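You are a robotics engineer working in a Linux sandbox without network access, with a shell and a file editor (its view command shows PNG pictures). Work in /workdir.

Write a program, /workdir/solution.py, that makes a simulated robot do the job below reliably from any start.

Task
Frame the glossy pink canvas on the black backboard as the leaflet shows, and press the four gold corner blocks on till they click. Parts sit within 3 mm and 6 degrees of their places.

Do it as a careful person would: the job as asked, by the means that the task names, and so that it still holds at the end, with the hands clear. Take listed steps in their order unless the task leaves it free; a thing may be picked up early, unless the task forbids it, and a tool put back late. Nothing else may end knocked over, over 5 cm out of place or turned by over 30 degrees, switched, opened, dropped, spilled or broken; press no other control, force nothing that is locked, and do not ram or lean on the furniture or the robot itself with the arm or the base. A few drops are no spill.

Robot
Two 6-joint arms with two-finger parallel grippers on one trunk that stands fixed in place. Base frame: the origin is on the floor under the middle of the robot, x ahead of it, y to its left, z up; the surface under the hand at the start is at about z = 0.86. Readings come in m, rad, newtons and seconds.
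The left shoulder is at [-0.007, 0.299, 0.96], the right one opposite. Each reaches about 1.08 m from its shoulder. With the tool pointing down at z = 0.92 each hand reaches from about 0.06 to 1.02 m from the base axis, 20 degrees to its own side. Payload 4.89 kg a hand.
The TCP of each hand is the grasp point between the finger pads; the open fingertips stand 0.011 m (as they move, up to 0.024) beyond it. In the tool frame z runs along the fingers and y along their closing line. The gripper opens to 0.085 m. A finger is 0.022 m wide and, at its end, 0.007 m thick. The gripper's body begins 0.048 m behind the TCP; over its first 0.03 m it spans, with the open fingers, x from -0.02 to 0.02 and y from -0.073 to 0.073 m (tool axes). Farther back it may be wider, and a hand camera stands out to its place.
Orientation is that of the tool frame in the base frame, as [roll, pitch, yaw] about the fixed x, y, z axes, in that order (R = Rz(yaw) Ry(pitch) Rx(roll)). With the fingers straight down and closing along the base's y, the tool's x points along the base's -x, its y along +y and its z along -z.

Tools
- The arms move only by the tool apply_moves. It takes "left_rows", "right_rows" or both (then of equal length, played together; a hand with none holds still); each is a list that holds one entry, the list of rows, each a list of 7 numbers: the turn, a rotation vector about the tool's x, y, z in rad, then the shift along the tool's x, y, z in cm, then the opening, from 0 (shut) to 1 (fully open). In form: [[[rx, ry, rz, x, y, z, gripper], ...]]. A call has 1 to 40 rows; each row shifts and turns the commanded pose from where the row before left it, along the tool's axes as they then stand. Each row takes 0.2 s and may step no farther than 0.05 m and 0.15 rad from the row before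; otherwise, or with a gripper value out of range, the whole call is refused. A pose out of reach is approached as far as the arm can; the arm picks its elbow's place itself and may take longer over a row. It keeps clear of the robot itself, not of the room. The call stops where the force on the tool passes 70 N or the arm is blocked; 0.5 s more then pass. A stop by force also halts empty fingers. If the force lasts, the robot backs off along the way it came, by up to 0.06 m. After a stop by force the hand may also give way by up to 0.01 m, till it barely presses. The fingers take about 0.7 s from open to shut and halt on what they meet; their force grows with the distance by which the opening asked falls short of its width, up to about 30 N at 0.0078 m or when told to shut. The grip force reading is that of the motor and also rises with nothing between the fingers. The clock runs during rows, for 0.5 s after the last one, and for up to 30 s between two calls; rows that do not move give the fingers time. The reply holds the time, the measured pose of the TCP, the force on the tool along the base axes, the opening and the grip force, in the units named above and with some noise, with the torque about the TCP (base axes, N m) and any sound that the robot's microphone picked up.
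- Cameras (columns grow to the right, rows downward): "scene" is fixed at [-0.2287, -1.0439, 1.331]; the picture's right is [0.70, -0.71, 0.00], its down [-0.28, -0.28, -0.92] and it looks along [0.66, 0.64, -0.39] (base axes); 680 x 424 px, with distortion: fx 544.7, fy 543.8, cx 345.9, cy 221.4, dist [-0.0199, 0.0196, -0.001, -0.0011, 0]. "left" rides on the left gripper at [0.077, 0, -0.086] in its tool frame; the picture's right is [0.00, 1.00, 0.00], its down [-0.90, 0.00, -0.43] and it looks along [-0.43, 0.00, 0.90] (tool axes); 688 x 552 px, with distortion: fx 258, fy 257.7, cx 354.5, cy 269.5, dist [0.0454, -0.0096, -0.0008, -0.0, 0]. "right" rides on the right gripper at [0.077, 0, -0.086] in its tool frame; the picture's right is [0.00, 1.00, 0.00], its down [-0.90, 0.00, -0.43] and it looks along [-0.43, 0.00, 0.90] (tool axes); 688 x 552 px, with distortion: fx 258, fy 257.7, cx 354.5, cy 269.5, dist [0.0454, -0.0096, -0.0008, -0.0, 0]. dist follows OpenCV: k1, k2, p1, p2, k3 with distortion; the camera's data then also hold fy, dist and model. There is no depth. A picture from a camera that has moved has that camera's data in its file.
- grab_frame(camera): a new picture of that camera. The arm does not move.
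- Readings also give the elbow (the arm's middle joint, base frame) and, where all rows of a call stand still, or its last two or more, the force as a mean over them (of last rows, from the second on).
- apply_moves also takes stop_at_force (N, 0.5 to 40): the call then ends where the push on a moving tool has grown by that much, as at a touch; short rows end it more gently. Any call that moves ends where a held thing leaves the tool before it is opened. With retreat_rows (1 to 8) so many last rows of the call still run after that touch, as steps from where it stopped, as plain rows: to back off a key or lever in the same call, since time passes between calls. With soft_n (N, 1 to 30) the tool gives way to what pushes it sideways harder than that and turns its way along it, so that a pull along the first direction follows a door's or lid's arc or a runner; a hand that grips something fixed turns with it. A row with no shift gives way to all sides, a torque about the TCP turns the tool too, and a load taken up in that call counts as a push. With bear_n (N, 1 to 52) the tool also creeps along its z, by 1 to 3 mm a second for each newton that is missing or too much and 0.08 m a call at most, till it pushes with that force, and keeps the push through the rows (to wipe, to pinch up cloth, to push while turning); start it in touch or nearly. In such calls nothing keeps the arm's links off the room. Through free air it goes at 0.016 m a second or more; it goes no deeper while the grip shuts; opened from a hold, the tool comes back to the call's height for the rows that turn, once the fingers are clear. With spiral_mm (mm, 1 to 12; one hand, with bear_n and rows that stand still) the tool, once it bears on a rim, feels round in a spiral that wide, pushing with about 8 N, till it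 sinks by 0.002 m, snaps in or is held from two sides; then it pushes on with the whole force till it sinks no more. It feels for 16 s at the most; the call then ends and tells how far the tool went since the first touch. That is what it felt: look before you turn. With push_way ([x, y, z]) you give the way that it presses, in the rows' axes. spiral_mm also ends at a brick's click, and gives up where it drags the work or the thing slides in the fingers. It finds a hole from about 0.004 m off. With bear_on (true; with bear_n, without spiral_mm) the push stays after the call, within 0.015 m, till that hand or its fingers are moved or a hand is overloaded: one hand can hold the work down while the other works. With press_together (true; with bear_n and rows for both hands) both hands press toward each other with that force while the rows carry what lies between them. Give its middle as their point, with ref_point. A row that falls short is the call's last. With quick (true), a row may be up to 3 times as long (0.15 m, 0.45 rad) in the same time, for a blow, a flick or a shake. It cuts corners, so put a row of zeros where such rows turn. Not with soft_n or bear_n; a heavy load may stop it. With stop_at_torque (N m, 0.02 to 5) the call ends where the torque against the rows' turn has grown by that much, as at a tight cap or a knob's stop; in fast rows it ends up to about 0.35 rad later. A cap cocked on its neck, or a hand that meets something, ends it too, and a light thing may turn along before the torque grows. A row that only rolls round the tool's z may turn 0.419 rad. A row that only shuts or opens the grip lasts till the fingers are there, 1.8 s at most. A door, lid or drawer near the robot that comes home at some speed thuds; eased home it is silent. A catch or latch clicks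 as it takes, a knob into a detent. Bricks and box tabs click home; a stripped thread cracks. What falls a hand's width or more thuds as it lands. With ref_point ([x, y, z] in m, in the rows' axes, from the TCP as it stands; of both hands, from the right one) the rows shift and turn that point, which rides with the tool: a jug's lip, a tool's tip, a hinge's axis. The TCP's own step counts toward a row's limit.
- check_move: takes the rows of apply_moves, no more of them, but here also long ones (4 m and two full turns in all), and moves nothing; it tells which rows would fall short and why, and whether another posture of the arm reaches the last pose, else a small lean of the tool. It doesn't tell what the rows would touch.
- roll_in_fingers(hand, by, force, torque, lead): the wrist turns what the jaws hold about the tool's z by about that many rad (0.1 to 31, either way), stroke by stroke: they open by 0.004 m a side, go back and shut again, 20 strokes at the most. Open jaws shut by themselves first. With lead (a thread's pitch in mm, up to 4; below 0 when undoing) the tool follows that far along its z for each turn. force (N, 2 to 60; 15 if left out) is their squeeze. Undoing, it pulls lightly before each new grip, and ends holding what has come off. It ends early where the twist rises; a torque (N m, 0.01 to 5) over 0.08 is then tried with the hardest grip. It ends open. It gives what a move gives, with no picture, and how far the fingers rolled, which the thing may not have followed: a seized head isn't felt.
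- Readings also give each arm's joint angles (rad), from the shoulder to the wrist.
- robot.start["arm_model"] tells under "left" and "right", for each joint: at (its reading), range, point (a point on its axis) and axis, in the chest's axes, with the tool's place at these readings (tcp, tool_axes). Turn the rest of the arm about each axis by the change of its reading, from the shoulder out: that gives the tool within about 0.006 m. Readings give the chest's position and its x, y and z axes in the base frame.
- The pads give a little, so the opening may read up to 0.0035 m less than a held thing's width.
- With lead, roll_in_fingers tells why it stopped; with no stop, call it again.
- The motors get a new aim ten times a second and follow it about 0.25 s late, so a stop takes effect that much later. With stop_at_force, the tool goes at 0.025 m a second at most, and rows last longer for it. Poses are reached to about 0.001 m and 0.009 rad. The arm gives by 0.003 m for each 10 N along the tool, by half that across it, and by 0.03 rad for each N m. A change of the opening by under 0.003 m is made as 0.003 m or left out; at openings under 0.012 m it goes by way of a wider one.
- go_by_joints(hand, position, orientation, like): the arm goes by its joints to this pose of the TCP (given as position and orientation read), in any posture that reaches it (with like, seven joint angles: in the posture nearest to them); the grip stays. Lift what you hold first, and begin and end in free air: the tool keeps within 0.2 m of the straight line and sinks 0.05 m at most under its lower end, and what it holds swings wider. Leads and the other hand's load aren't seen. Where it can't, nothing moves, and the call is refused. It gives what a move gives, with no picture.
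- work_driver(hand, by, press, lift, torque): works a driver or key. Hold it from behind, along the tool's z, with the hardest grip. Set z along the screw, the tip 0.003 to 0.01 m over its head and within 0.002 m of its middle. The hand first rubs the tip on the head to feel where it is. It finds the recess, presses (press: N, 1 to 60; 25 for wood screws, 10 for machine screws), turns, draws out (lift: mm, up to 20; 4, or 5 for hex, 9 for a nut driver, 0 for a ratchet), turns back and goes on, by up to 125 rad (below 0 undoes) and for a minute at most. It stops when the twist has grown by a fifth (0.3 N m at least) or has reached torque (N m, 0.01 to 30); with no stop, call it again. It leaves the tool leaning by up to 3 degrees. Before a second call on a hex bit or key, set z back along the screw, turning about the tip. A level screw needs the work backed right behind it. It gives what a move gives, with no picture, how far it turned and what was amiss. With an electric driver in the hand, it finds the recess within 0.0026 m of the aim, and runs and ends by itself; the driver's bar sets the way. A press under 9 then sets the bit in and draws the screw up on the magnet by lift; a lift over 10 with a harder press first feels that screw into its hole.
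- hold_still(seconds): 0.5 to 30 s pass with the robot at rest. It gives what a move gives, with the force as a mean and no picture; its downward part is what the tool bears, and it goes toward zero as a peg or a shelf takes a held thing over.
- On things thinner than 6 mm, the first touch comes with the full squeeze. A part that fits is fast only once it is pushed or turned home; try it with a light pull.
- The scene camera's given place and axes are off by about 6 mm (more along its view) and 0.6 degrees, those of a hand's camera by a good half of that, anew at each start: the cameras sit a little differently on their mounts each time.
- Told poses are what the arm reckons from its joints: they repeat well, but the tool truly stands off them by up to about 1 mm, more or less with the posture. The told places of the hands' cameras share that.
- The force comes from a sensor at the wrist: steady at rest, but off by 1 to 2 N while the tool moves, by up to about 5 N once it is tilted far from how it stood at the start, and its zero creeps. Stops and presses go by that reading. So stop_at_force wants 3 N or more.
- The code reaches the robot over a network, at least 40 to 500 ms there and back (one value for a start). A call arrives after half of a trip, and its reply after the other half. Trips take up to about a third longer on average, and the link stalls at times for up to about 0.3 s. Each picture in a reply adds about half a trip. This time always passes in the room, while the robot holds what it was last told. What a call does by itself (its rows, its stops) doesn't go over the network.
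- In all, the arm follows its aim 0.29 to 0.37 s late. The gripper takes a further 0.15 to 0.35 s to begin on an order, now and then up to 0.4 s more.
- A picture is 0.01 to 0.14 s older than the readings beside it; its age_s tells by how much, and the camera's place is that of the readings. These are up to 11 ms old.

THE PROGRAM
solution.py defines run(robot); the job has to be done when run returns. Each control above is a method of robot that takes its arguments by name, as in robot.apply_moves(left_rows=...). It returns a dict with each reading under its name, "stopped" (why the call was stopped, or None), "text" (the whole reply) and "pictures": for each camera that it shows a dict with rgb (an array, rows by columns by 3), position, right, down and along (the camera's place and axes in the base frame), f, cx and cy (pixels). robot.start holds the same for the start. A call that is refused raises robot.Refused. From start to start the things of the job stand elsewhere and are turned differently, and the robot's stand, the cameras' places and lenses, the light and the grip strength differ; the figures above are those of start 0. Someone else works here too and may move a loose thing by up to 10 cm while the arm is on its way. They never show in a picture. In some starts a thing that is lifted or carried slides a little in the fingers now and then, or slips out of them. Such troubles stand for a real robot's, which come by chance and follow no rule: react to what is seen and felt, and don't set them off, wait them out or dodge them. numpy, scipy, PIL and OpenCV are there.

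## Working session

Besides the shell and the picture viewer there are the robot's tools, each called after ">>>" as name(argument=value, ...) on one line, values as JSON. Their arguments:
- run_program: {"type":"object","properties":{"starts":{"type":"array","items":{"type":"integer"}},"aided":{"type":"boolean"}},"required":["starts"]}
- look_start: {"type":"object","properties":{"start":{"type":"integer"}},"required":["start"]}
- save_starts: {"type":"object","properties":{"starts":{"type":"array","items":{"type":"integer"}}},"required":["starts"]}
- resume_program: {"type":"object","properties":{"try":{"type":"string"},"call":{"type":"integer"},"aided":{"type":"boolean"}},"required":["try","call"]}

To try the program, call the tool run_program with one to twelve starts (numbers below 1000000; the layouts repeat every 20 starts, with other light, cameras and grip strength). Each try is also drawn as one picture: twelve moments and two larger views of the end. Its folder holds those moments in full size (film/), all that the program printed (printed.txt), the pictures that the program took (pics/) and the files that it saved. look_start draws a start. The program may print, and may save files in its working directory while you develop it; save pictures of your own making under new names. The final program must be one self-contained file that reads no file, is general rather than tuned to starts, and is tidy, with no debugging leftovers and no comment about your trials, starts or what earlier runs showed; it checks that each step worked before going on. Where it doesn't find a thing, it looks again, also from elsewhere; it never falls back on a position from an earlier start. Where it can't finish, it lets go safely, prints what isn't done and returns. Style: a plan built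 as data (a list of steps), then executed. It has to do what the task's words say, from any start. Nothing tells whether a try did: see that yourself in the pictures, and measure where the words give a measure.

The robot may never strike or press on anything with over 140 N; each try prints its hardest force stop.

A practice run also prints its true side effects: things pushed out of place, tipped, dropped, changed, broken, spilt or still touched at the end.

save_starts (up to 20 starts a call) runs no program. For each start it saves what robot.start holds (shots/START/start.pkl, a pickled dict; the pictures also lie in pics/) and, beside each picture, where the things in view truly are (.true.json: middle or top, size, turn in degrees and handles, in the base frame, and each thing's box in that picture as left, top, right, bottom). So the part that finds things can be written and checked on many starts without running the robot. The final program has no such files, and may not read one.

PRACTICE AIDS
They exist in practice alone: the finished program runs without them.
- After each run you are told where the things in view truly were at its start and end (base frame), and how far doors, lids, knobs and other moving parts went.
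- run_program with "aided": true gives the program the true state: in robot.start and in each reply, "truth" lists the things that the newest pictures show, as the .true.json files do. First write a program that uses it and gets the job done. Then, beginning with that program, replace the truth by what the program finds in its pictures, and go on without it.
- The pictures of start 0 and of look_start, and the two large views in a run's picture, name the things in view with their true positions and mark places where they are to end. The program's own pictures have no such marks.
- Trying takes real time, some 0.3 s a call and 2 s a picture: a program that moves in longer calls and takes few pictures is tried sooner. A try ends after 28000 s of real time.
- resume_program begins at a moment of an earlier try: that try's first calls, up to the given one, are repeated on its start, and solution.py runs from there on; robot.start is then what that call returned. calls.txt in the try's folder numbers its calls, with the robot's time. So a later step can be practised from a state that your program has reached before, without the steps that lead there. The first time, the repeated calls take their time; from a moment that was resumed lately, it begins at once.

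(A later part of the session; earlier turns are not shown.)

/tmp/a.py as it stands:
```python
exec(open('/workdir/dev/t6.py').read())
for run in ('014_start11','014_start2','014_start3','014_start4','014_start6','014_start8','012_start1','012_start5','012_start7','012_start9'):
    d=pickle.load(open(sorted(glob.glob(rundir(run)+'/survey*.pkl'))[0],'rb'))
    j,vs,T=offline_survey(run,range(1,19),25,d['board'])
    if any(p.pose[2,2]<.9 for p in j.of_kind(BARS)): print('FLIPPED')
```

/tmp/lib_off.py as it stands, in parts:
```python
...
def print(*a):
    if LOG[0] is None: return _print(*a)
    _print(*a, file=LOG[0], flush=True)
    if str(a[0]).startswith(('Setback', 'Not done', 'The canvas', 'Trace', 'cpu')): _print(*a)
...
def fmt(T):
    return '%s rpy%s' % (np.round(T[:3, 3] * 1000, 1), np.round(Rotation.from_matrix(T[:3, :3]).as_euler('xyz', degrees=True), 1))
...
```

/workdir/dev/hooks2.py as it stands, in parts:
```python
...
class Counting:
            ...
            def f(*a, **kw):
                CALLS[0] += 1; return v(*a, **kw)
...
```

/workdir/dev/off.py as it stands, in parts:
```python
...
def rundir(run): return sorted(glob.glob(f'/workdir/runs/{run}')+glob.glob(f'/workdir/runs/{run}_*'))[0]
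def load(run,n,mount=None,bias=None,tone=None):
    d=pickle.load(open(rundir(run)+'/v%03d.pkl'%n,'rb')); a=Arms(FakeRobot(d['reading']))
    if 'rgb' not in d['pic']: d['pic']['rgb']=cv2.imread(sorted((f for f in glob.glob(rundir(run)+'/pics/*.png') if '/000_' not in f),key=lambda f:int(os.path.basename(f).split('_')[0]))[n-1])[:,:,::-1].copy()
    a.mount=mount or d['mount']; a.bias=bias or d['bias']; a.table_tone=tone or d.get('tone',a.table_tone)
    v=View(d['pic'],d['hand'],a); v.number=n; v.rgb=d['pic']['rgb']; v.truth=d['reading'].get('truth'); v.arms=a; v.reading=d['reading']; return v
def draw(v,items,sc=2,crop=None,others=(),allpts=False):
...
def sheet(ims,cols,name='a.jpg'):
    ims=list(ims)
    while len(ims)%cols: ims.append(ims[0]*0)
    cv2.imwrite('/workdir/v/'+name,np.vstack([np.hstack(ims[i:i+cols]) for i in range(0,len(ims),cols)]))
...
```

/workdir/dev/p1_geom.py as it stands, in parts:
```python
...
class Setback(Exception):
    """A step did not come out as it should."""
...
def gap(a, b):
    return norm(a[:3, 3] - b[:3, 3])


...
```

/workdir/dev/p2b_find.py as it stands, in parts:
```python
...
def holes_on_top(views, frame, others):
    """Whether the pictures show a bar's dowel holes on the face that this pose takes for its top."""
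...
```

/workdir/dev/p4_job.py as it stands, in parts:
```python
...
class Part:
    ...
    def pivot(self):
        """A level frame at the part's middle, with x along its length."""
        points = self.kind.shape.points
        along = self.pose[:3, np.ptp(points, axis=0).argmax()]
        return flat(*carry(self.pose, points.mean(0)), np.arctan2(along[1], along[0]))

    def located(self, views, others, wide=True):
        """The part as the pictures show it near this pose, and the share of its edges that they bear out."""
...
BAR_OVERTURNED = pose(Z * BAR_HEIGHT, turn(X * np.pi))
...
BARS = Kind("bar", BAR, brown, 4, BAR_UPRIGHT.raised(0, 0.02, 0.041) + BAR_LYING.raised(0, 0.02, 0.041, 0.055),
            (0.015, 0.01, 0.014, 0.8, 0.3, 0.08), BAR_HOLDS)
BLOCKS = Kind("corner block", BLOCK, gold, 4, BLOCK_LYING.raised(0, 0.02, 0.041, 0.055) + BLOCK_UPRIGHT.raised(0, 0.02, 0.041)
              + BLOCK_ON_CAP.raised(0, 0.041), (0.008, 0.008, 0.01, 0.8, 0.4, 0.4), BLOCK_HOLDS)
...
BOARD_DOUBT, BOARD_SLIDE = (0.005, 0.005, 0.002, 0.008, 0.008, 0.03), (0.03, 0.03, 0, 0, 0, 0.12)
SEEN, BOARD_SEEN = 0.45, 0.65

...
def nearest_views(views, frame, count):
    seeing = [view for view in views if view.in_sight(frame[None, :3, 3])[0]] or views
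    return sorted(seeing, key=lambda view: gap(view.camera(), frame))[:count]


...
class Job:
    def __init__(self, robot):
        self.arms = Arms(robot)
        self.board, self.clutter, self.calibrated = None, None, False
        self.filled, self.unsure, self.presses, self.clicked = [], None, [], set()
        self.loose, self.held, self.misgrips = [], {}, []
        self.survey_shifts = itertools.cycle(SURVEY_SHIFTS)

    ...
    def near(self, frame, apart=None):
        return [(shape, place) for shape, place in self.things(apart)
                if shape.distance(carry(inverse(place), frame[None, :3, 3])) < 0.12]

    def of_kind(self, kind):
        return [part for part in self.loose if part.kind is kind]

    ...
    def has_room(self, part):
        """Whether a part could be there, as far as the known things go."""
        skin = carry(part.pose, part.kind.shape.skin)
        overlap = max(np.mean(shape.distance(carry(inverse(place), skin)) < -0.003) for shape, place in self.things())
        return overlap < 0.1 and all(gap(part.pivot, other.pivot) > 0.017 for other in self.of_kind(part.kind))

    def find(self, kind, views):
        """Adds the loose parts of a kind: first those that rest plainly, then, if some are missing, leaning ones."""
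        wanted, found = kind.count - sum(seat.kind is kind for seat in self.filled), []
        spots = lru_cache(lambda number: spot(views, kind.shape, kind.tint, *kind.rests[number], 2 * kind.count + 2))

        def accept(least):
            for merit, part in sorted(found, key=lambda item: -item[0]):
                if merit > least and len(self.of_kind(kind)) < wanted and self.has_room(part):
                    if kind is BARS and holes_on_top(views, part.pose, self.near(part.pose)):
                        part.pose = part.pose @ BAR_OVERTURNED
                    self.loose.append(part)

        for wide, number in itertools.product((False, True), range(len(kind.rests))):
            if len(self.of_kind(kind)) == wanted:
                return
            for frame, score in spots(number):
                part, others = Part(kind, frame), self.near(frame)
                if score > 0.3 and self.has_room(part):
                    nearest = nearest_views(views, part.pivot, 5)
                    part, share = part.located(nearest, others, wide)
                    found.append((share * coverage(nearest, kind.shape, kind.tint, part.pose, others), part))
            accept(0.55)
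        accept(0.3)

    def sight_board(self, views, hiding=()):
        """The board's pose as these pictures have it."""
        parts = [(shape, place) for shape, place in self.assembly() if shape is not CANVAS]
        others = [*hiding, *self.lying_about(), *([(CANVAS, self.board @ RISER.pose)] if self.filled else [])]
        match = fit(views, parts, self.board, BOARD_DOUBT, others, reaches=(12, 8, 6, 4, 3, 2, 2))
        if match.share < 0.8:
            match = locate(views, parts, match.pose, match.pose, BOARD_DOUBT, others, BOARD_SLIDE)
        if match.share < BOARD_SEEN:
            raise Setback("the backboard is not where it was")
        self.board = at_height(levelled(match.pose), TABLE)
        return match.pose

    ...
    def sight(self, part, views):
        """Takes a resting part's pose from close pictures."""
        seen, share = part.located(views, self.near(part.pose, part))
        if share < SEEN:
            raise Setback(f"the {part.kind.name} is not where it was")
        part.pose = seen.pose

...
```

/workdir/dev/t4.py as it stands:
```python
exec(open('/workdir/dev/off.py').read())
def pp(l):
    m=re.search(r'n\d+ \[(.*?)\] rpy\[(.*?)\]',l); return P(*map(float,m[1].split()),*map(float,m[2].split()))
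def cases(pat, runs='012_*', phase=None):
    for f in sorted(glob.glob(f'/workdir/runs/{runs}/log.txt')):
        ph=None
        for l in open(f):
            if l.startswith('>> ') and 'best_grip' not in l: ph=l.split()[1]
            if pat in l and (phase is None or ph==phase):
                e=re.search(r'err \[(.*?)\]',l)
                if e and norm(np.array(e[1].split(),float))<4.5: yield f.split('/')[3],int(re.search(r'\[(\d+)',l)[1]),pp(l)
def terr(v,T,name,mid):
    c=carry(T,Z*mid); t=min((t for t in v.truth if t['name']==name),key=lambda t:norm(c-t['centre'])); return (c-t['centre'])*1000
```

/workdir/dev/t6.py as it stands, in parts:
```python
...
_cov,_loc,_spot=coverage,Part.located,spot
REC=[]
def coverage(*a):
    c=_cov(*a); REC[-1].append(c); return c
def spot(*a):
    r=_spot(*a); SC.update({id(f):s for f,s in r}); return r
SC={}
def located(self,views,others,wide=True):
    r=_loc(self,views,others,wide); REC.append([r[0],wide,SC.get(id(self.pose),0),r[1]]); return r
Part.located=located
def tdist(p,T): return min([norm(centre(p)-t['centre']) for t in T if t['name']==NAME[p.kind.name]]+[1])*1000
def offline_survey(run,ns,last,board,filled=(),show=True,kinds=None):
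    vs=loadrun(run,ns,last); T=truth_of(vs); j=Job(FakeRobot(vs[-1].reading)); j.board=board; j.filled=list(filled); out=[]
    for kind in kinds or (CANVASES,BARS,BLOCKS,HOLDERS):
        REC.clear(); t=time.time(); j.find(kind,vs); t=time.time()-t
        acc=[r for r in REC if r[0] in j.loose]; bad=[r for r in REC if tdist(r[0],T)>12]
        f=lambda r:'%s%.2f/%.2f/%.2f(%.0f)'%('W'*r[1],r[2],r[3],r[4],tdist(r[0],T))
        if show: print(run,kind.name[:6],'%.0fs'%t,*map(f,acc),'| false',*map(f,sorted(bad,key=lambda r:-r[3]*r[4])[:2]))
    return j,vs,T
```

```bash
cd /workdir/dev; cat p1_geom.py p2_vision.py
```

```text
"""Frames the canvas: canvas on the riser, four bars on their dowels, four corner blocks on their pins."""
import itertools
import re
from dataclasses import dataclass
from functools import cached_property, lru_cache
from typing import Callable, NamedTuple

import cv2
import numpy as np
from scipy import ndimage
from scipy.spatial.transform import Rotation

HANDS = ("left", "right")
OTHER = {"left": "right", "right": "left"}
SIDE = {"left": 1, "right": -1}
TABLE = 0.86
FULL_OPENING = 0.085
QUARTER = np.pi / 2
X, Y, Z = np.eye(3)
DOWN = np.diag([-1.0, 1.0, -1.0])
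ITSELF = np.eye(4)


class Setback(Exception):
    """A step did not come out as it should."""


# ---------------------------------------------------------------- poses

def turn(vector):
    return Rotation.from_rotvec(vector).as_matrix()


def unit(vector):
    return vector / norm(vector)


def rotvec(matrix):
    return Rotation.from_matrix(matrix[:3, :3]).as_rotvec()


def pose(place=(0, 0, 0), axes=np.eye(3)):
    out = np.eye(4)
    out[:3, :3], out[:3, 3] = axes, place
    return out


def flat(x, y, z, yaw):
    return pose((x, y, z), turn(Z * yaw))


def carry(frame, points):
    return points @ frame[:3, :3].T + frame[:3, 3]


def inverse(frame):
    return pose(-frame[:3, :3].T @ frame[:3, 3], frame[:3, :3].T)


def nudged(frame, change):
    """The frame shifted and turned along its own axes."""
    return frame @ pose(change[:3], turn(change[3:]))


def shifted(frame, shift):
    """The frame shifted along the base axes."""
    return pose(shift) @ frame


def at_height(frame, z):
    return shifted(frame, Z * (z - frame[2, 3]))


def yaw_of(frame):
    return np.arctan2(frame[1, 0], frame[0, 0])


def wrapped(angle, period=2 * np.pi):
    return (angle + period / 2) % period - period / 2


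def norm(vector):
    return np.linalg.norm(vector, axis=-1)


def ramp(value, low, high):
    return np.clip((value - low) / (high - low), 0, 1)


def gap(a, b):
    return norm(a[:3, 3] - b[:3, 3])


def pointing(heading, tilt=0.0, lean=0.0):
    """Tool axes: fingers down, camera behind, then tilted toward the heading and leaned sideways."""
    return turn(Z * heading) @ turn(-Y * tilt) @ turn(X * lean) @ DOWN


def swing_and_heading(frame):
    """Splits the tool's axes into a heading and the shortest swing away from straight down."""
    axis = np.cross(-Z, frame[:3, 2])
    swing = axis / max(norm(axis), 1e-9) * np.arctan2(norm(axis), -frame[2, 2])
    return swing, yaw_of(turn(-swing) @ frame[:3, :3] @ DOWN)


# ---------------------------------------------------------------- shapes

def slab(length, width, foot, top, x=0.0, y=0.0):
    return (x - length / 2, y - width / 2, foot), (x + length / 2, y + width / 2, top)


class Shape:
    """A part made of boxes, with points sampled along their edges."""

    def __init__(self, boxes, step=0.005):
        self.boxes = np.array(boxes, float)
        points, along, faces, widths = [], [], [], []
        axes = np.eye(3)
        for box, a, (i, j) in itertools.product(self.boxes, range(3), itertools.product((0, 1), repeat=2)):
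            b, c = (a + 1) % 3, (a + 2) % 3
            size = box[1] - box[0]
            count = int((size / step)[a])
            for k in range(count):
                point = box[0] + size * (axes[a] * (k + 1) / (count + 1) + axes[b] * i + axes[c] * j)
                points.append(point)
                along.append(axes[a])
                faces.append((axes[b] * (2 * i - 1), axes[c] * (2 * j - 1)))
                widths.append((size[c], size[b]))
        self.points, self.along, self.faces, self.widths = map(np.array, (points, along, faces, widths))

    def hides(self, points, eye, margin):
        """Which points lie behind this shape, seen from the eye (all in the shape's frame)."""
        way = eye - points
        way[np.abs(way) < 1e-9] = 1e-9
        a = (self.boxes[:, :1] - margin - points) / way
        b = (self.boxes[:, 1:] + margin - points) / way
        enter, leave = np.minimum(a, b).max(2), np.maximum(a, b).min(2)
        return ((enter < leave) & (leave > 0) & (enter < 1)).any(0)

    @cached_property
    def skin(self):
        """Points all over the boxes' faces."""
        points = []
        for low, high in self.boxes:
            counts = np.ceil((high - low) / np.clip(min(high - low) / 2, 0.004, 0.016)).astype(int) + 1
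            lattice = np.array(list(itertools.product(*map(np.linspace, low, high, counts))))
            points.append(lattice[((lattice == low) | (lattice == high)).any(1)])
        return np.concatenate(points)

    def distance(self, points):
        outside = np.maximum(self.boxes[:, :1] - points, points - self.boxes[:, 1:])
        return (norm(np.maximum(outside, 0)) + np.minimum(outside.max(2), 0)).min(0)


BOARD_TOP, LEDGE, RISER_TOP, PIN_TOP, DOWEL_TOP, PIN_RING = 0.0085, 0.0225, 0.032, 0.0235, 0.0205, 0.091
CANVAS_SIDE, CANVAS_HEIGHT, STAND_HEIGHT = 0.15, 0.018, 0.03
BAR_LENGTH, BAR_WIDTH, BAR_HEIGHT, DOWEL_PLACE = 0.161, 0.018, 0.046, 0.045
SHAFT, SHAFT_LENGTH, CAP, BLOCK_HEIGHT = 0.0197, 0.046, 0.0296, 0.056

BOARD = Shape([slab(0.204, 0.204, 0, BOARD_TOP), slab(0.1, 0.1, BOARD_TOP, LEDGE),
               slab(0.075, 0.075, LEDGE, RISER_TOP)])
CANVAS = Shape([slab(CANVAS_SIDE, CANVAS_SIDE, 0, CANVAS_HEIGHT)])
STAND = Shape([slab(0.1, 0.1, 0, STAND_HEIGHT)])
BAR = Shape([slab(BAR_LENGTH, BAR_WIDTH, 0, BAR_HEIGHT)], (0.004, 0.0013, 0.003))
BLOCK = Shape([slab(SHAFT, SHAFT, 0, SHAFT_LENGTH), slab(CAP, CAP, SHAFT_LENGTH, BLOCK_HEIGHT)], 0.0025)
HOLDER = Shape([slab(0.208, 0.04, 0, 0.008)] + [slab(0.006, 0.006, 0.008, 0.02, x) for x in (-0.078, -0.026, 0.026, 0.078)],
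               0.0125)


def tip_reach(opening):
    """How far the fingertips stand beyond the TCP; they swing on an arc."""
    return np.sqrt(0.057 ** 2 - (opening / 2 - 0.0055) ** 2) - 0.033


@lru_cache(maxsize=None)
def gripper_shape(opening):
    tip, half, knuckle = tip_reach(opening), opening / 2, max(opening / 4, 0.008)
    boxes = [((-0.035, -0.035, -0.22), (0.035, 0.035, -0.08)), ((-0.02, -0.04, -0.08), (0.02, 0.04, -0.053)),
             ((-0.06, -0.02, -0.11), (-0.03, 0.02, -0.07))]
    for side in (1, -1):
        for x, inner, outer, back, front in ((0.011, half, half + 0.0075, tip - 0.037, tip),
                                             (0.008, half, half + 0.014, tip - 0.037, tip - 0.005),
                                             (0.013, half, half + 0.021, tip - 0.045, tip - 0.033),
                                             (0.02, knuckle, half + 0.033, -0.045, tip - 0.042),
                                             (0.02, knuckle, 0.056 + 0.4 * half, -0.09, -0.045)):
            y = sorted((side * inner, side * outer))
            boxes.append(((-x, y[0], back), (x, y[1], front)))
    return Shape(boxes, 1.0)


CAMERA = np.array([0.077, 0.0, -0.086])
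CAMERA_CASE = Shape([(CAMERA - (0.04, 0.014, 0.03), CAMERA + 0.014)], 1.0)


def hand_points(opening):
    return np.concatenate([gripper_shape(opening).skin, CAMERA_CASE.skin])


# ---------------------------------------------------------------- pictures

MOUNT_DOUBT = (0.004, 0.004, 0.004, 0.006, 0.006, 0.006)


class View:
    """A picture of a hand's camera, with the grippers that may stand in it."""

    def __init__(self, picture, hand, arms):
        self.hand, self.mount, self.table_tone = hand, arms.mount[hand], arms.table_tone[hand]
        self.image = cv2.GaussianBlur(picture["rgb"].astype(np.float32), (0, 0), 0.8)
        self.told = pose(picture["position"], np.array([picture["right"], picture["down"], picture["along"]]).T)
        self.bias = arms.bias[hand]
        self.focal = np.array([picture["f"], picture.get("fy", picture["f"])])
        self.middle = np.array([picture["cx"], picture["cy"]])
        self.dist = np.array(picture.get("dist", np.zeros(5)))
        self.tool = arms.pose(hand)
        self.grippers = [(gripper_shape(arms.opening(h)), arms.pose(h)) for h in HANDS]
        self.grain = max(1.0, float(np.median(norm(self.image[:, 2:] - self.image[:, :-2]))) / 2)

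    def tones(self, points=None):
        """Brightness, green over red and blue over red, as logarithms and against the table's; all over or at points."""
        logs = np.log((self.image if points is None else self.sample(self.project(points)[None])[0]) + 4)
        logs[..., 1:] -= logs[..., :1]
        return logs - self.table_tone

    @cached_property
    def unblocked(self):
        """Which pixels look past the grippers."""
        rows, columns = self.image.shape[:2]
        pixels = np.stack(np.meshgrid(np.arange(1.5, columns, 4), np.arange(1.5, rows, 4)), -1)
        rays = np.dstack([(pixels - self.middle) / self.focal, np.ones(pixels.shape[:2])]).reshape(-1, 3)
        free = self.unhidden(carry(self.camera(), rays * 0.25), margin=0.002)
        return cv2.resize(free.reshape(pixels.shape[:2]).astype(np.float32), (columns, rows))

    def camera(self, mount=None):
        return shifted(nudged(self.told, self.mount if mount is None else mount), self.bias)

    def project(self, points, mount=None):
        seen = carry(inverse(self.camera(mount)), points)
        depth = np.maximum(seen[..., 2], 1e-3)
        x, y = np.clip(seen[..., 0] / depth, -2, 2), np.clip(seen[..., 1] / depth, -2, 2)
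        k1, k2, p1, p2, k3 = self.dist
        r = x * x + y * y
        bend = 1 + r * (k1 + r * (k2 + r * k3))
        return np.stack([x * bend + 2 * p1 * x * y + p2 * (r + 2 * x * x),
                         y * bend + 2 * p2 * x * y + p1 * (r + 2 * y * y)], -1) * self.focal + self.middle

    def inside(self, pixels, border=4):
        return ((pixels > border) & (pixels < np.array(self.image.shape[1::-1]) - 1 - border)).all(-1)

    def sample(self, pixels, image=None):
        """The picture's values at an array of pixels of shape (rows, columns, 2)."""
        return cv2.remap(self.image if image is None else image, pixels.astype(np.float32), None,
                         cv2.INTER_LINEAR, borderMode=cv2.BORDER_REPLICATE)

    def unhidden(self, points, others=(), margin=0.0012):
        eye, free = self.camera()[:3, 3], np.ones(len(points), bool)
        for shape, frame in [*self.grippers, *others]:
            back = inverse(frame)
            free &= ~shape.hides(carry(back, points), carry(back, eye), margin)
        return free

    def in_sight(self, points, others=()):
        return self.inside(self.project(points)) & self.unhidden(points, others)

    def edges(self, shape, frame, others=()):
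        """The shape's visible edge points: their numbers, pixels, and normals in the picture."""
        eye = carry(inverse(frame), self.camera()[:3, 3])
        sight = eye - shape.points
        facing = np.einsum("nkj,nj->nk", shape.faces, sight) / norm(sight)[:, None]
        breadth = facing * shape.widths / norm(sight)[:, None] * self.focal[0]
        outline = facing.min(1) < 0
        clear = (facing.max(1) > 0) & (outline | (breadth.min(1) > 3))
        index = np.flatnonzero(clear & ~shape.hides(shape.points, eye, -1e-4))
        index = index[self.in_sight(carry(frame, shape.points[index]), others)]
        pixels = self.project(carry(frame, shape.points[index]))
        run = self.project(carry(frame, shape.points[index] + 1e-3 * shape.along[index])) - pixels
        keep = norm(run) > 0.2 * self.focal[0] * 1e-3 / norm(sight[index])
        return index[keep], pixels[keep], run[keep, ::-1] * (-1, 1) / norm(run[keep])[:, None]

    def seek(self, pixels, normals, reach):
        """The strongest nearby edge across each normal: its offset in pixels and how surely it is one."""
        if not len(pixels):
            return np.zeros(0), np.zeros(0)
        steps = np.arange(-reach - 1, reach + 1.01, 0.5)
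        line = pixels[:, None] + normals[:, None] * steps[:, None]
        side = normals[:, None, ::-1] * (-1.5, 1.5)
        before, after = self.sample(line - side), self.sample(line + side)
        profile = (before + self.sample(line) + after) / 3
        slope, steps = norm(profile[:, 2:] - profile[:, :-2]), steps[2:-2]
        left, middle, right = slope[:, :-2], slope[:, 1:-1], slope[:, 2:]
        askew = norm(after - before)[:, 2:-2] / 3 / np.maximum(middle, 1e-3)
        sure = ramp(middle / self.grain, 1.5, 3.5) * ramp(askew, 0.5, 0.2) * (middle >= np.maximum(left, right))
        best = np.arange(len(pixels)), (sure * np.sqrt(middle) * np.exp(-0.5 * (steps / reach) ** 2)).argmax(1)
        fine = (left[best] - right[best]) / np.minimum(left[best] - 2 * middle[best] + right[best], -1e-6) / 4
        return steps[best[1]] + np.clip(fine, -0.5, 0.5), sure[best]


class Match(NamedTuple):
    """A fitted pose, the share of its edge points that the pictures bear out, and their number."""
    pose: np.ndarray
    share: float
    points: int

    @property
    def support(self):
        return self.points * (self.share - 0.33)


def fit(views, parts, start, spread, others=(), reaches=(8, 6, 4, 3, 2, 2), mount=None):
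    """Moves a frame till the edges of its parts lie on the pictures' edges.

    parts lists (shape, pose in the frame); spread is the doubt about the frame along and about its own axes.
    With a mount, that of the views' camera is fitted too, in place.
    """
    spread = np.array([*spread, *(MOUNT_DOUBT if mount is not None else ())], float)
    state = np.zeros(len(spread))
    if mount is not None:
        state[6:] = mount
    for reach in reaches:
        frame, found = nudged(start, state[:6]), []
        for view in views:
            points, aims, normals, weights = [], [], [], []
            for k, (shape, seat) in enumerate(parts):
                rest = [(s, frame @ p) for n, (s, p) in enumerate(parts) if n != k]
                index, pixels, normal = view.edges(shape, frame @ seat, [*others, *rest])
                offset, sure = view.seek(pixels, normal, reach)
                points.append(carry(seat, shape.points[index]))
                aims.append(pixels + normal * offset[:, None])
                normals.append(normal)
                weights.append(sure)
            found.append([np.concatenate(item) for item in (points, aims, normals, weights)])
        weight = np.concatenate([item[3] for item in found])
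        if len(weight) < 12:
            return Match(start, 0.0, 12)

        def misses(s):
            moved, camera = nudged(start, s[:6]), s[6:] if mount is not None else None
            return np.concatenate([((view.project(carry(moved, p), camera) - aim) * n).sum(1)
                                   for view, (p, aim, n, _) in zip(views, found)])

        miss = misses(state)
        slopes = np.array([(misses(state + step) - miss) * 1e3 for step in np.diag(spread * 1e-3)]).T
        step = np.zeros(len(state))
        for _ in range(6):
            trust = weight / (1 + ((miss + slopes @ step) / (reach / 4)) ** 2) * min(1.0, (2 / reach) ** 2)
            step = -np.linalg.solve(slopes.T @ (slopes * trust[:, None]) + np.eye(len(state)),
                                    slopes.T @ (miss * trust) + state / spread)
        state += step * spread
        if mount is not None:
            mount[:] = state[6:]
    return Match(nudged(start, state[:6]), np.mean(weight * np.exp(-0.5 * (miss + slopes @ step) ** 2)), len(weight))


def locate(views, parts, frame, pivot, doubt, others=(), wide=None):
    """Fits a frame whose doubt is given in the pivot's axes; with wide, it also tries poses that far off."""
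    offset = inverse(pivot) @ frame
    parts = [(shape, offset @ seat) for shape, seat in parts]

    def promise(start):
        total = 0.0
        for view, (shape, seat) in itertools.product(views, parts):
            miss, sure = view.seek(*view.edges(shape, start @ seat, others)[1:], 5)
            total += np.sum(sure * np.exp(-0.5 * (miss / 3) ** 2) - 0.4)
        return total

    best = fit(views, parts, pivot, doubt, others)
    if wide is not None and best.share < 0.9:
        changes = np.random.default_rng(0).triangular(-1, 0, 1, (800 // len(views) // len(parts), 6)) * wide
        starts = sorted((nudged(pivot, change) for change in changes), key=promise)[-10:]
        rival = max((fit(views, parts, start, np.maximum(doubt, np.array(wide) / 6), others) for start in starts),
                    key=lambda match: match.support)
        if rival.support > best.support and rival.share > best.share + 0.06:
            best = rival
    return best._replace(pose=best.pose @ offset)
```

```bash
cd /workdir/dev; cat p3_arms.py; cat hooks.py hooks2.py; cat off.py; cat lg.sh; cat /tmp/bash_jobs.1000/c6ce7a4413d6/stdout
```

```text
# ---------------------------------------------------------------- arms

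ARM_BASE, WRIST_OFFSET, WRIST_LINK, WRIST_TO_TCP = np.array([0.06, 0.42, 0.96]), 0.133, 0.1, 0.242


class Arms:
    """Both arms, moved by poses in the base frame."""

    def __init__(self, robot):
        self.robot, self.reading, self.snapped = robot, robot.start, False
        self.mount = {hand: np.zeros(6) for hand in HANDS}
        self.bias = {hand: np.zeros(3) for hand in HANDS}
        self.table_tone = {hand: np.zeros(3, np.float32) for hand in HANDS}
        self.grip = {hand: self.opening(hand) for hand in HANDS}

    def pose(self, hand):
        axes = Rotation.from_euler("xyz", self.reading[hand + "_orientation"]).as_matrix()
        return pose(self.reading[hand + "_position"] + self.bias[hand], axes)

    def opening(self, hand):
        return float(np.clip(self.reading[hand + "_opening"], 0, FULL_OPENING))

    def force(self, hand):
        return np.array(self.reading.get(hand + "_mean force", self.reading[hand + "_wrist_force"]))

    def look(self, hand):
        reply = self.robot.grab_frame(camera=hand)
        self.reading = {**self.reading, **reply}
        return View(reply["pictures"][hand], hand, self)

    def path(self, hand, goals, step):
        """Poses from the tool's through the goals; the heading never passes through the wrist's stop."""
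        poses = [self.pose(hand)]
        for goal in goals:
            here = poses[-1]
            (swing, heading), (last_swing, last_heading) = swing_and_heading(here), swing_and_heading(goal)
            angle = np.hypot(norm(last_swing - swing), last_heading - heading)
            count = int(max(gap(here, goal) / step, angle / 0.12)) + 1
            for t in np.arange(1, count + 1) / count:
                axes = turn(swing + t * (last_swing - swing)) @ pointing(heading + t * (last_heading - heading))
                poses.append(pose(here[:3, 3] + t * (goal[:3, 3] - here[:3, 3]), axes))
        return poses

    def rows(self, hand, poses):
        steps = [inverse(a) @ b for a, b in zip(poses, poses[1:])]
        opening = min(1.0, self.grip[hand] / FULL_OPENING)
        return [[*map(float, rotvec(s)), *map(float, s[:3, 3] * 100), opening] for s in steps]

    def play(self, paths, rest=0, **options):
        """Runs the paths together; gives the reason of a stop. Only a move that feels its way may stop."""
        count = max(map(len, paths.values())) + rest
        rows = {hand: self.rows(hand, poses + poses[-1:] * (count - len(poses))) for hand, poses in paths.items()}
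        for first in range(0, count - 1, 40):
            try:
                self.reading = self.robot.apply_moves(
                    **{hand + "_rows": [rows[hand][first:first + 40]] for hand in rows}, **options)
            except self.robot.Refused as refusal:
                raise Setback(f"a move was refused ({refusal})") from refusal
            self.snapped |= bool(re.search("heard.*(snap|click)", self.reading["text"]))
            if self.reading["stopped"] and not options:
                raise Setback(self.reading["stopped"])
            if self.reading["stopped"]:
                return self.reading["stopped"]
        return None

    def move(self, hand, *goals, step=0.04, **options):
        return self.play({hand: self.path(hand, goals, step)}, **options)

    def move_both(self, goals, step=0.04, **options):
        return self.play({hand: self.path(hand, [goal], step) for hand, goal in goals.items()}, **options)

    def feel(self, hand, goal, force=5):
        """Goes slowly toward the goal till it is there or touches; gives the way that is left."""
        self.move(hand, goal, step=0.003, stop_at_force=force)
        return gap(self.pose(hand), goal)

    def bear(self, hand, force, **options):
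        self.play({hand: [self.pose(hand)]}, rest=10, bear_n=force, **options)

    def back_off(self, hand, distance):
        self.move(hand, self.pose(hand) @ pose(-Z * distance), step=0.015)

    def set_grip(self, hand, opening):
        self.grip[hand] = opening
        self.play({hand: [self.pose(hand)]}, rest=1)
        return self.opening(hand)


def eye_on(target, distance, heading, tilt=0.0, above=0.2):
    """The tool's pose at which its camera sees the target at that distance, a little above the picture's middle."""
    axes = pointing(heading, tilt)
    sight = np.array([-np.sin(0.443 - above), 0, np.cos(0.443 - above)])
    return pose(target - axes @ (CAMERA + sight * distance), axes)


def strain(hand, tool):
    """How near a pose of the tool comes to the ends of the arm's stretch, fold and roll; 0 well within them."""
    wrist = carry(tool, -Z * WRIST_TO_TCP) - ARM_BASE * (1, SIDE[hand], 1)
    radius = norm(wrist[:2])
    bearing = np.arctan2(wrist[1], wrist[0]) + SIDE[hand] * np.arcsin(WRIST_OFFSET / max(radius, WRIST_OFFSET))
    across = turn(Z * bearing) @ Y
    span = norm(wrist + across * SIDE[hand] * WRIST_OFFSET - unit(np.cross(tool[:3, 2], across)) * WRIST_LINK)
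    roll = abs(swing_and_heading(tool)[1] - bearing)
    return 100 * sum(max(0, (value - easy) / (end - easy)) ** 2
                     for value, easy, end in ((span, 0.77, 0.815), (radius, 0.3, 0.23), (roll, 2.6, 3.0)))


# ---- dev hooks
import pickle, time
np.set_printoptions(precision=4, suppress=True, linewidth=170)
TRUTH = []
CALLS = [0]
_print, LOG = print, [None]
def print(*a):
    if LOG[0] is None: return _print(*a)
    _print(*a, file=LOG[0], flush=True)
    if str(a[0]).startswith(('Setback', 'Not done', 'The canvas', 'Trace', 'cpu')): _print(*a)
_look, _play = Arms.look, Arms.play
COUNT = [0]
VERBOSE = [True]
def look(self, hand):
    v = _look(self, hand); COUNT[0] += 1; v.number = COUNT[0]
    if self.reading.get('truth'): TRUTH[:] = self.reading['truth']
    pic = {k: x for k, x in self.reading['pictures'][hand].items() if k != 'rgb'}
    pickle.dump(dict(pic=pic, hand=hand, call=CALLS[0], reading={k: x for k, x in self.reading.items() if k != 'pictures'}, mount={h: m.copy() for h, m in self.mount.items()}, bias={h: m.copy() for h, m in self.bias.items()}, tone={h: m.copy() for h, m in self.table_tone.items()}), open('v%03d.pkl' % COUNT[0], 'wb'))
    if VERBOSE[0]: print('   look', COUNT[0], hand, 'call', CALLS[0])
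    return v
def play(self, paths, rest=0, **o):
    s = _play(self, paths, rest, **o); r = self.reading
    extra = [l[:17] if l.startswith('stopped in row') and 'as was asked' in l else l for l in r['text'].split('\n') if not l.startswith(('left_', 'right_', 'chest', 'clock')) and 'joints allow' not in l]
    if VERBOSE[0]:
        print('   t%.0f c%d' % (r['clock'], CALLS[0]), *['%s %s e%s F%s op %.1f' % (h[0], np.round(self.pose(h)[:3, 3] * 1000, 1), np.round((self.pose(h) - p[-1])[:3, 3] * 1000, 1), r[h + '_wrist_force'], r[h + '_opening'] * 1000) for h, p in paths.items()], *o.keys(), *extra)
    return s
Arms.look, Arms.play = look, play
def fmt(T):
    return '%s rpy%s' % (np.round(T[:3, 3] * 1000, 1), np.round(Rotation.from_matrix(T[:3, :3]).as_euler('xyz', degrees=True), 1))
def true_poses(things, name):
    out = []
    for t in things:
        if t['name'] != name: continue
        c, yaw = np.array(t['centre']), np.radians(t['yaw'])
        if name == 'corner block':
            out.append(pose(c, turn(Z * (yaw + np.pi)) @ turn(Y * np.radians(t['tilt']))) @ pose((0, 0, -0.0285)))
        else:
            out.append(flat(c[0], c[1], c[2] - t['size'][2] / 2, yaw))
    return out


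# ---- dev hooks 2
import traceback, sys
NAMES = {id(BOARD): 'frame backboard', id(CANVAS): 'glossy pink canvas', id(BAR): 'frame bar', id(BLOCK): 'corner block', id(HOLDER): 'corner block holder', id(STAND): 'painting block'}
MID = {id(BOARD): .016, id(CANVAS): .009, id(BAR): .023, id(BLOCK): .0285, id(HOLDER): .01, id(STAND): .015}
def versus(shape, frame):
    c = carry(frame, Z * MID.get(id(shape), .009))
    ts = [t for t in TRUTH if t['name'] == NAMES.get(id(shape), 'glossy pink canvas')]
    if not ts: return ''
    t = min(ts, key=lambda t: norm(c - t['centre']))
    return 'err %s T %s %s' % (np.round((c - t['centre']) * 1000, 1), t['yaw'], t.get('tilt'))
_locate, _fit = locate, fit
DEPTH = [0]
def locate(views, parts, frame, pivot, doubt, others=(), wide=None):
    DEPTH[0] += 1; t = time.process_time()
    m = _locate(views, parts, frame, pivot, doubt, others, wide); DEPTH[0] -= 1; out, share = m[:2]
    print('  L', sys._getframe(1).f_code.co_name, NAMES.get(id(parts[0][0])), [v.number for v in views], '%.2f n%d' % m[1:], fmt(out), 'moved %.1f %.1f' % (gap(frame, out) * 1000, np.degrees(norm(rotvec(inverse(frame) @ out)))), versus(parts[0][0], out))
    return m
def fit(views, parts, start, *a, **k):
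    m = _fit(views, parts, start, *a, **k); out, share = m[:2]
    if not DEPTH[0]: print('  F', sys._getframe(1).f_code.co_name, NAMES.get(id(parts[0][0])), [v.number for v in views], '%.2f n%d' % m[1:], fmt(out), versus(parts[0][0], out))
    return m
def traced(name):
    f = getattr(Job, name)
    def g(self, *a, **k):
        t = time.process_time()
        print('>>', name, *[x if isinstance(x, (str, int)) else fmt(x.pose) if isinstance(x, (Part, Seat)) else '' for x in a], 't%.0f' % self.arms.reading['clock'], 'call', CALLS[0])
        r = f(self, *a, **k)
        if name == 'survey':
            for p in self.loose: print('   loose', p.kind.name, fmt(p.pose), versus(p.kind.shape, p.pose))
            pickle.dump(dict(board=self.board, loose=[(p.kind.name, p.pose) for p in self.loose], standing=np.packbits(self.clutter.standing), shape=self.clutter.standing.shape), open('survey%03d.pkl' % COUNT[0], 'wb'))
        if name in ('best_grip',): print('   grip cost %.1f' % r.cost, r.hand, fmt(r.tool), r.hold.tips, r.spare, '%.1fs' % (time.process_time() - t))
        if name in ('sits', 'sink'): print('  ', name, r)
        if name == 'meeting': print('   meeting', fmt(r[0]), r[1].side, r[1].tips, '%.1fs' % (time.process_time() - t))
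        return r
    g.__name__ = name
    setattr(Job, name, g); return f, g
SWAP = dict(traced(n) for n in dir(Job) if n in ('survey', 'calibrate', 'lay_canvas', 'pick', 'best_grip', 'hand_over', 'insert', 'sits', 'set_part', 'inspect', 'put_down', 'free_hands', 'press', 'meeting', 'sink'))
PLAN[:] = [Step(w, SWAP.get(s, s), a) for w, s, a in PLAN]
class Counting:
    def __init__(s, r): s.r = r
    def __getattr__(s, k):
        v = getattr(s.r, k)
        if k in ('apply_moves', 'grab_frame', 'hold_still', 'go_by_joints', 'check_move'):
            def f(*a, **kw):
                CALLS[0] += 1; return v(*a, **kw)
            return f
        return v
_run = run
def run(robot):
    t = time.process_time(); LOG[0] = open('log.txt', 'w')
    try: _run(Counting(robot))
    except Exception: print(traceback.format_exc())
    print('cpu %.0f' % (time.process_time() - t), 'calls', CALLS[0], 'looks', COUNT[0])
import os,sys,glob,json,resource
src=''.join(open('/workdir/dev/'+f).read() for f in ('p1_geom.py','p2_vision.py','p2b_find.py','p3_arms.py','hooks.py','p4_job.py',*globals().get('EXTRA',())))
open('/tmp/lib_off.py','w').write(src)
exec(compile(src,'/tmp/lib_off.py','exec'))
class FakeRobot:
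    def __init__(s,r): s.start=r
def rundir(run): return sorted(glob.glob(f'/workdir/runs/{run}')+glob.glob(f'/workdir/runs/{run}_*'))[0]
def load(run,n,mount=None,bias=None,tone=None):
    d=pickle.load(open(rundir(run)+'/v%03d.pkl'%n,'rb')); a=Arms(FakeRobot(d['reading']))
    if 'rgb' not in d['pic']: d['pic']['rgb']=cv2.imread(sorted((f for f in glob.glob(rundir(run)+'/pics/*.png') if '/000_' not in f),key=lambda f:int(os.path.basename(f).split('_')[0]))[n-1])[:,:,::-1].copy()
    a.mount=mount or d['mount']; a.bias=bias or d['bias']; a.table_tone=tone or d.get('tone',a.table_tone)
    v=View(d['pic'],d['hand'],a); v.number=n; v.rgb=d['pic']['rgb']; v.truth=d['reading'].get('truth'); v.arms=a; v.reading=d['reading']; return v
def draw(v,items,sc=2,crop=None,others=(),allpts=False):
    im=cv2.resize(v.rgb[:,:,::-1],None,fx=sc,fy=sc,interpolation=cv2.INTER_CUBIC)
    cols=[(255,0,0),(0,0,255),(0,255,0),(255,0,255),(255,255,0)]
    for k,(s,T) in enumerate(items):
        px=v.project(carry(T,s.points)) if allpts else v.edges(s,T,[*others,*[it for j,it in enumerate(items) if j!=k]])[1]
        for u in px: cv2.circle(im,tuple(int(a) for a in((u+.5)*sc)),1,cols[k%5],-1)
    if crop is not None:
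        if len(crop)==3:
            c=v.project(np.array(crop[0])); x0=int(np.clip(c[0]-crop[1]//2,0,688-crop[1])); y0=int(np.clip(c[1]-crop[2]//2,0,552-crop[2])); crop=(x0,y0,x0+crop[1],y0+crop[2])
        im=im[int(crop[1]*sc):int(crop[3]*sc),int(crop[0]*sc):int(crop[2]*sc)]
    return im
def sheet(ims,cols,name='a.jpg'):
    ims=list(ims)
    while len(ims)%cols: ims.append(ims[0]*0)
    cv2.imwrite('/workdir/v/'+name,np.vstack([np.hstack(ims[i:i+cols]) for i in range(0,len(ims),cols)]))
def truth_of(views):
    out=[]
    for v in views:
        for t in v.truth or []:
            if not any(u['name']==t['name'] and norm(np.array(u['centre'])-t['centre'])<.004 for u in out): out.append(t)
    return out
def loadrun(run,ns=range(1,19),last=25):
    l=load(run,last); vs=[load(run,n,l.arms.mount,l.arms.bias,l.arms.table_tone) for n in ns]
    if not l.arms.table_tone['left'].any():
        for h in HANDS: learn_table_tone([v for v in vs if v.hand==h])
    return vs
def mem(): return resource.getrusage(resource.RUSAGE_SELF).ru_maxrss//1024
def P(x,y,z,r,p,yw): return pose(np.array([x,y,z])/1000,Rotation.from_euler('xyz',[r,p,yw],degrees=True).as_matrix())
#!/bin/bash
# lg.sh run [level]: digest of a log
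d=$(ls -d /workdir/runs/$1 /workdir/runs/$1_* 2>/dev/null| head -1); f=$d/log.txt
case ${2:-1} in
 0) grep -E "^(>> (survey|put)|Setback|Not done|The canvas|Trace|cpu|  File|[A-Za-z]*Error)" $f;;
 1) grep -vE "^   look|^  L find |^  F find_board|best_grip|grip cost|genexpr|^   t[0-9]" $f;;
 2) grep -vE "^   look|^  L find |^  F find_board|best_grip|grip cost|genexpr" $f;;
esac | sed 's/frame backboard/board/; s/corner block/block/; s/frame bar/bar/; s/glossy pink //; s/stop_at_force/saf/; s/  */ /g; s/\[ /[/g; s/ \]/]/g'
```

```bash
cd /tmp/bash_jobs.1000/c6ce7a4413d6; cat rc; kill -INT 4251; sleep 3; cat stdout; tail -5 stderr
```

```text
014_start11 canvas 3s 1.39/0.72/0.89(1) | false 0.77/0.27/0.90(495) 0.68/0.42/0.56(230)
014_start11 bar 111s 1.17/0.77/0.87(1) 1.14/0.73/0.81(1) 1.03/0.75/0.76(2) 1.00/0.71/0.75(1) | false W0.73/0.51/0.83(369) W0.77/0.44/0.79(47)
014_start11 corner 149s 1.12/0.57/0.91(2) 1.09/0.64/0.97(2) 1.02/0.63/0.71(1) 0.88/0.70/0.45(2) | false W0.50/0.55/0.67(115) W0.53/0.55/0.59(157)
014_start11 holder 4s 1.51/0.79/1.00(1) | false 0.83/0.48/0.70(338) 0.75/0.35/0.91(783)
014_start2 canvas 4s 1.39/0.79/0.84(2) | false 0.90/0.45/0.83(24) 0.84/0.35/0.98(726)
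014_start2 bar 3s 1.28/0.81/0.98(1) 1.23/0.74/0.98(1) 1.14/0.82/0.95(1) 1.14/0.72/0.90(1) | false 0.77/0.34/0.74(470) 0.65/0.27/0.01(297)
014_start2 corner 138s 1.26/0.63/0.96(1) 1.14/0.63/0.94(1) 1.10/0.69/0.89(2) W0.63/0.64/0.80(2) | false 0.63/0.38/0.69(19) 0.58/0.34/0.75(14)
014_start2 holder 4s 1.52/0.75/1.00(1) | false 0.56/0.60/0.08(281) 0.61/0.64/0.07(316)
014_start3 canvas 3s 1.43/0.73/0.93(1) | false 0.93/0.47/0.92(21) 0.80/0.33/0.98(556)
014_start3 bar 4s 1.16/0.86/0.97(2) 1.12/0.86/0.98(1) 1.09/0.88/0.95(1) 1.02/0.85/0.85(2) | false 0.75/0.20/0.83(363) 0.67/0.18/0.58(433)
014_start3 corner 162s 1.14/0.58/0.89(2) 1.11/0.66/0.92(1) 1.10/0.59/0.91(1) 0.99/0.71/0.58(2) | false 0.71/0.37/0.80(19) 0.59/0.38/0.72(19)
014_start3 holder 4s 1.55/0.75/0.99(1) | false 1.11/0.60/0.73(331) 0.73/0.42/1.00(686)
014_start4 canvas 3s 1.49/0.76/0.87(2) | false 0.88/0.54/0.81(30) 0.82/0.30/0.52(228)
014_start4 bar 3s 1.20/0.78/0.89(2) 1.20/0.75/0.98(2) 1.17/0.83/0.98(2) 1.10/0.75/0.86(2) | false 0.79/0.27/0.74(357) 0.75/0.21/0.18(555)
    enter, leave = np.minimum(a, b).max(2), np.maximum(a, b).min(2)
                   ~~~~~~~~~~~~~~~~~~~~^^^
    return umr_maximum(a, axis, None, out, keepdims, initial, where)
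KeyboardInterruptcat: rc: No such file or directory
```

```bash
cd /workdir/dev; python - <<'EOF'
s=open('p4_job.py').read()
a=s.index("    def find(self, kind, views):"); b=s.index("    def sight_board(self")
s=s[:a]+'''    def find(self, kind, views):
        """Adds the loose parts of a kind: first those that rest plainly, then, if some are missing, leaning ones."""
        wanted, found = kind.count - sum(seat.kind is kind for seat in self.filled), []

        def judge(part, score, wide):
            nearest, others = nearest_views(views, part.pivot, 5), self.near(part.pose)
            part, share = part.located(nearest, others, wide)
            merit = share + (score + coverage(nearest, kind.shape, kind.tint, part.pose, others)) / 2
            return merit - 0.2 * sum(gap(part.pose, miss) < 0.01 for miss in self.missightings), part, score

        def complete(least):
            found.sort(key=lambda item: -item[0])
            for merit, part, _ in found:
                if merit > least and len(self.of_kind(kind)) < wanted and self.has_room(part):
                    if kind is BARS and holes_on_top(views, part.pose, self.near(part.pose)):
                        part.pose = part.pose @ BAR_OVERTURNED
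                    self.loose.append(part)
            return len(self.of_kind(kind)) == wanted

        for rest in kind.rests:
            if complete(PLAIN):
                return
            found += [judge(Part(kind, frame), score, False) for frame, score in spot(views, kind.shape, kind.tint, *rest, 2 * kind.count + 2)
                      if score > 0.3 and self.has_room(Part(kind, frame))]
        if not complete(PLAIN):
            found += [judge(part, score, True) for _, part, score in [item for item in found if self.has_room(item[1])][:12]]
            complete(LIKELY)

'''+s[b:]
s=s.replace("SEEN, BOARD_SEEN = 0.45, 0.65","SEEN, BOARD_SEEN, PLAIN, LIKELY = 0.45, 0.65, 1.35, 1.0")
s=s.replace("self.loose, self.held, self.misgrips = [], {}, []","self.loose, self.held, self.misgrips, self.missightings = [], {}, [], []")
s=s.replace('''        if share < SEEN:
            raise Setback(f"the {part.kind.name} is not where it was")''','''        if share < SEEN:
            self.missightings.append(part.pose)
            raise Setback(f"the {part.kind.name} is not where it was")''')
open('p4_job.py','w').write(s)
t=open('t6.py').read()
t=t.replace("r=_loc(self,views,others,wide); REC.append([r[0],wide,SC.get(id(self.pose),0),r[1]]); return r","r=_loc(self,views,others,wide); sc=SC.get(id(self.pose),0); SC[id(r[0].pose)]=sc; KEEP.append((self,r)); REC.append([r[0],wide,sc,r[1]]); return r")
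t=t.replace("SC={}","SC={}; KEEP=[]").replace("r=_spot(*a); SC","r=_spot(*a); KEEP.append(r); SC")
t=t.replace("f=lambda r:'%s%.2f/%.2f/%.2f(%.0f)'%('W'*r[1],r[2],r[3],r[4],tdist(r[0],T))","M=lambda r:r[3]+(r[2]+r[4])/2; f=lambda r:'%s%.2f(%.0f)'%('W'*r[1],M(r),tdist(r[0],T))").replace("key=lambda r:-r[3]*r[4]","key=lambda r:-M(r)")
t=t.replace("if show: print(run,kind.name[:6],'%.0fs'%t,*map(f,acc),'| false',*map(f,sorted(bad,key=lambda r:-M(r))[:2]))","if show: print(run,kind.name[:6],'%.0fs'%t,*map(f,acc),'| false',*map(f,sorted(bad,key=lambda r:-M(r))[:2]),flush=True)")
open('t6.py','w').write(t)
EOF
timeout 560 python /tmp/a.py 2>&1 | grep -v -E "holder|canvas"
```

```text
Traceback (most recent call last):
  File "/tmp/a.py", line 4, in <module>
    j,vs,T=offline_survey(run,range(1,19),25,d['board'])
           ~~~~~~~~~~~~~~^^^^^^^^^^^^^^^^^^^^^^^^^^^^^^^
  File "<string>", line 21, in offline_survey
TypeError: print() got an unexpected keyword argument 'flush'
```

```bash
cd /workdir/dev; sed -i 's/,flush=True)/)/' t6.py; timeout 560 python -u /tmp/a.py 2>&1 | grep -v -E "holder|canvas"
```

```text
014_start11 bar 3s 1.78(1) 1.71(1) 1.65(2) 1.59(1) | false 1.02(369) 0.80(429)
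014_start11 corner 4s 1.58(2) 1.67(2) 1.50(1) 1.37(2) | false 1.04(730) 1.01(362)
014_start2 bar 3s 1.94(1) 1.84(1) 1.87(1) 1.74(1) | false 1.09(470) 0.61(297)
014_start2 corner 4s 1.74(1) 1.67(1) 1.60(1) 1.69(2) | false 0.79(584)
014_start3 bar 3s 1.92(2) 1.91(1) 1.90(1) 1.78(2) | false 0.99(363) 0.80(433)
014_start3 corner 4s 1.59(2) 1.68(1) 1.60(1) 1.49(2) | false 0.67(230) 0.67(254)
014_start4 bar 3s 1.83(2) 1.84(2) 1.90(2) 1.73(2) | false 1.03(357) 0.68(555)
014_start4 corner 4s 1.71(1) 1.67(3) 1.72(2) 1.52(2) | false 0.62(165) 0.56(189)
014_start6 bar 3s 1.89(1) 1.91(1) 1.80(1) 1.66(1) | false 0.95(362) 0.77(448)
014_start6 corner 4s 1.64(2) 1.62(1) 1.45(1) 1.39(1) | false
014_start8 bar 3s 1.84(2) 1.85(2) 1.68(1) 1.71(3) | false 1.42(521) 1.36(542)
014_start8 corner 4s 1.65(1) 1.63(1) 1.57(1) 1.54(1) | false 0.81(788) 0.78(788)
012_start1 bar 3s 1.72(2) 1.76(1) 1.90(1) 1.79(2) | false 1.43(17) 1.42(19)
012_start1 corner 4s 1.67(2) 1.67(1) 1.51(3) 1.55(1) | false 0.75(621) 0.67(356)
012_start5 bar 3s 1.72(2) 1.83(2) 1.69(1) 1.86(1) | false 1.19(336) 1.16(321)
012_start5 corner 40s 1.71(3) 1.54(1) 1.54(1) W1.30(3) | false 1.25(16) 1.25(644)
012_start7 bar 3s 1.93(0) 1.83(0) 1.88(1) 1.68(1) | false 1.35(480) 1.20(17)
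012_start7 corner 4s 1.69(1) 1.58(1) 1.57(1) 1.54(2) | false 0.77(575) 0.68(566)
012_start9 bar 3s 1.81(1) 1.87(1) 1.72(1) 1.76(2) | false 1.49(526) 1.25(502)
012_start9 corner 4s 1.71(2) 1.61(2) 1.58(1) 1.49(1) | false 1.01(623) 0.64(597)
```

```bash
cd /workdir/dev; cat > /tmp/b.py <<'EOF'
exec(open('/workdir/dev/t6.py').read())
ims=[]
for run in ('014_start8','012_start9','012_start7','012_start5'):
    d=pickle.load(open(sorted(glob.glob(rundir(run)+'/survey*.pkl'))[0],'rb'))
    kind=BLOCKS if run=='012_start5' else BARS
    j,vs,T=offline_survey(run,range(1,19),25,d['board'],kinds=[kind],show=False)
    bad=sorted([r for r in REC if tdist(r[0],T)>30],key=lambda r:-(r[3]+(r[2]+r[4])/2))[0]
    print(run,bad[1:],fmt(bad[0].pose))
    v=nearest_views(vs,bad[0].pivot,1)[0]
    ims.append(draw(v,[(kind.shape,bad[0].pose)],sc=2,crop=(bad[0].pivot[:3,3],260,200)))
sheet(ims,2)
EOF
python /tmp/b.py
```

```text
014_start8 [False, np.float32(1.0959806), np.float64(0.3821531172550645), np.float32(0.98809224)] [ 818.6 -584.   860.1] rpy[ 0.  -0.1  2.1]
012_start9 [False, np.float32(1.0403186), np.float64(0.47329732375363437), np.float32(0.98514986)] [ 863.8 -629.7  862. ] rpy[0.9 0.1 1.6]
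012_start7 [False, np.float32(0.95558554), np.float64(0.39272846406009443), np.float32(0.95117337)] [ 866.8 -583.2  862.3] rpy[ 0.  -0.1  0.9]
012_start5 [False, np.float32(0.76153773), np.float64(0.41810637225280917), np.float32(0.90787166)] [ 889.1 -531.1  902.4] rpy[140.1  85.1 -35.3]
```

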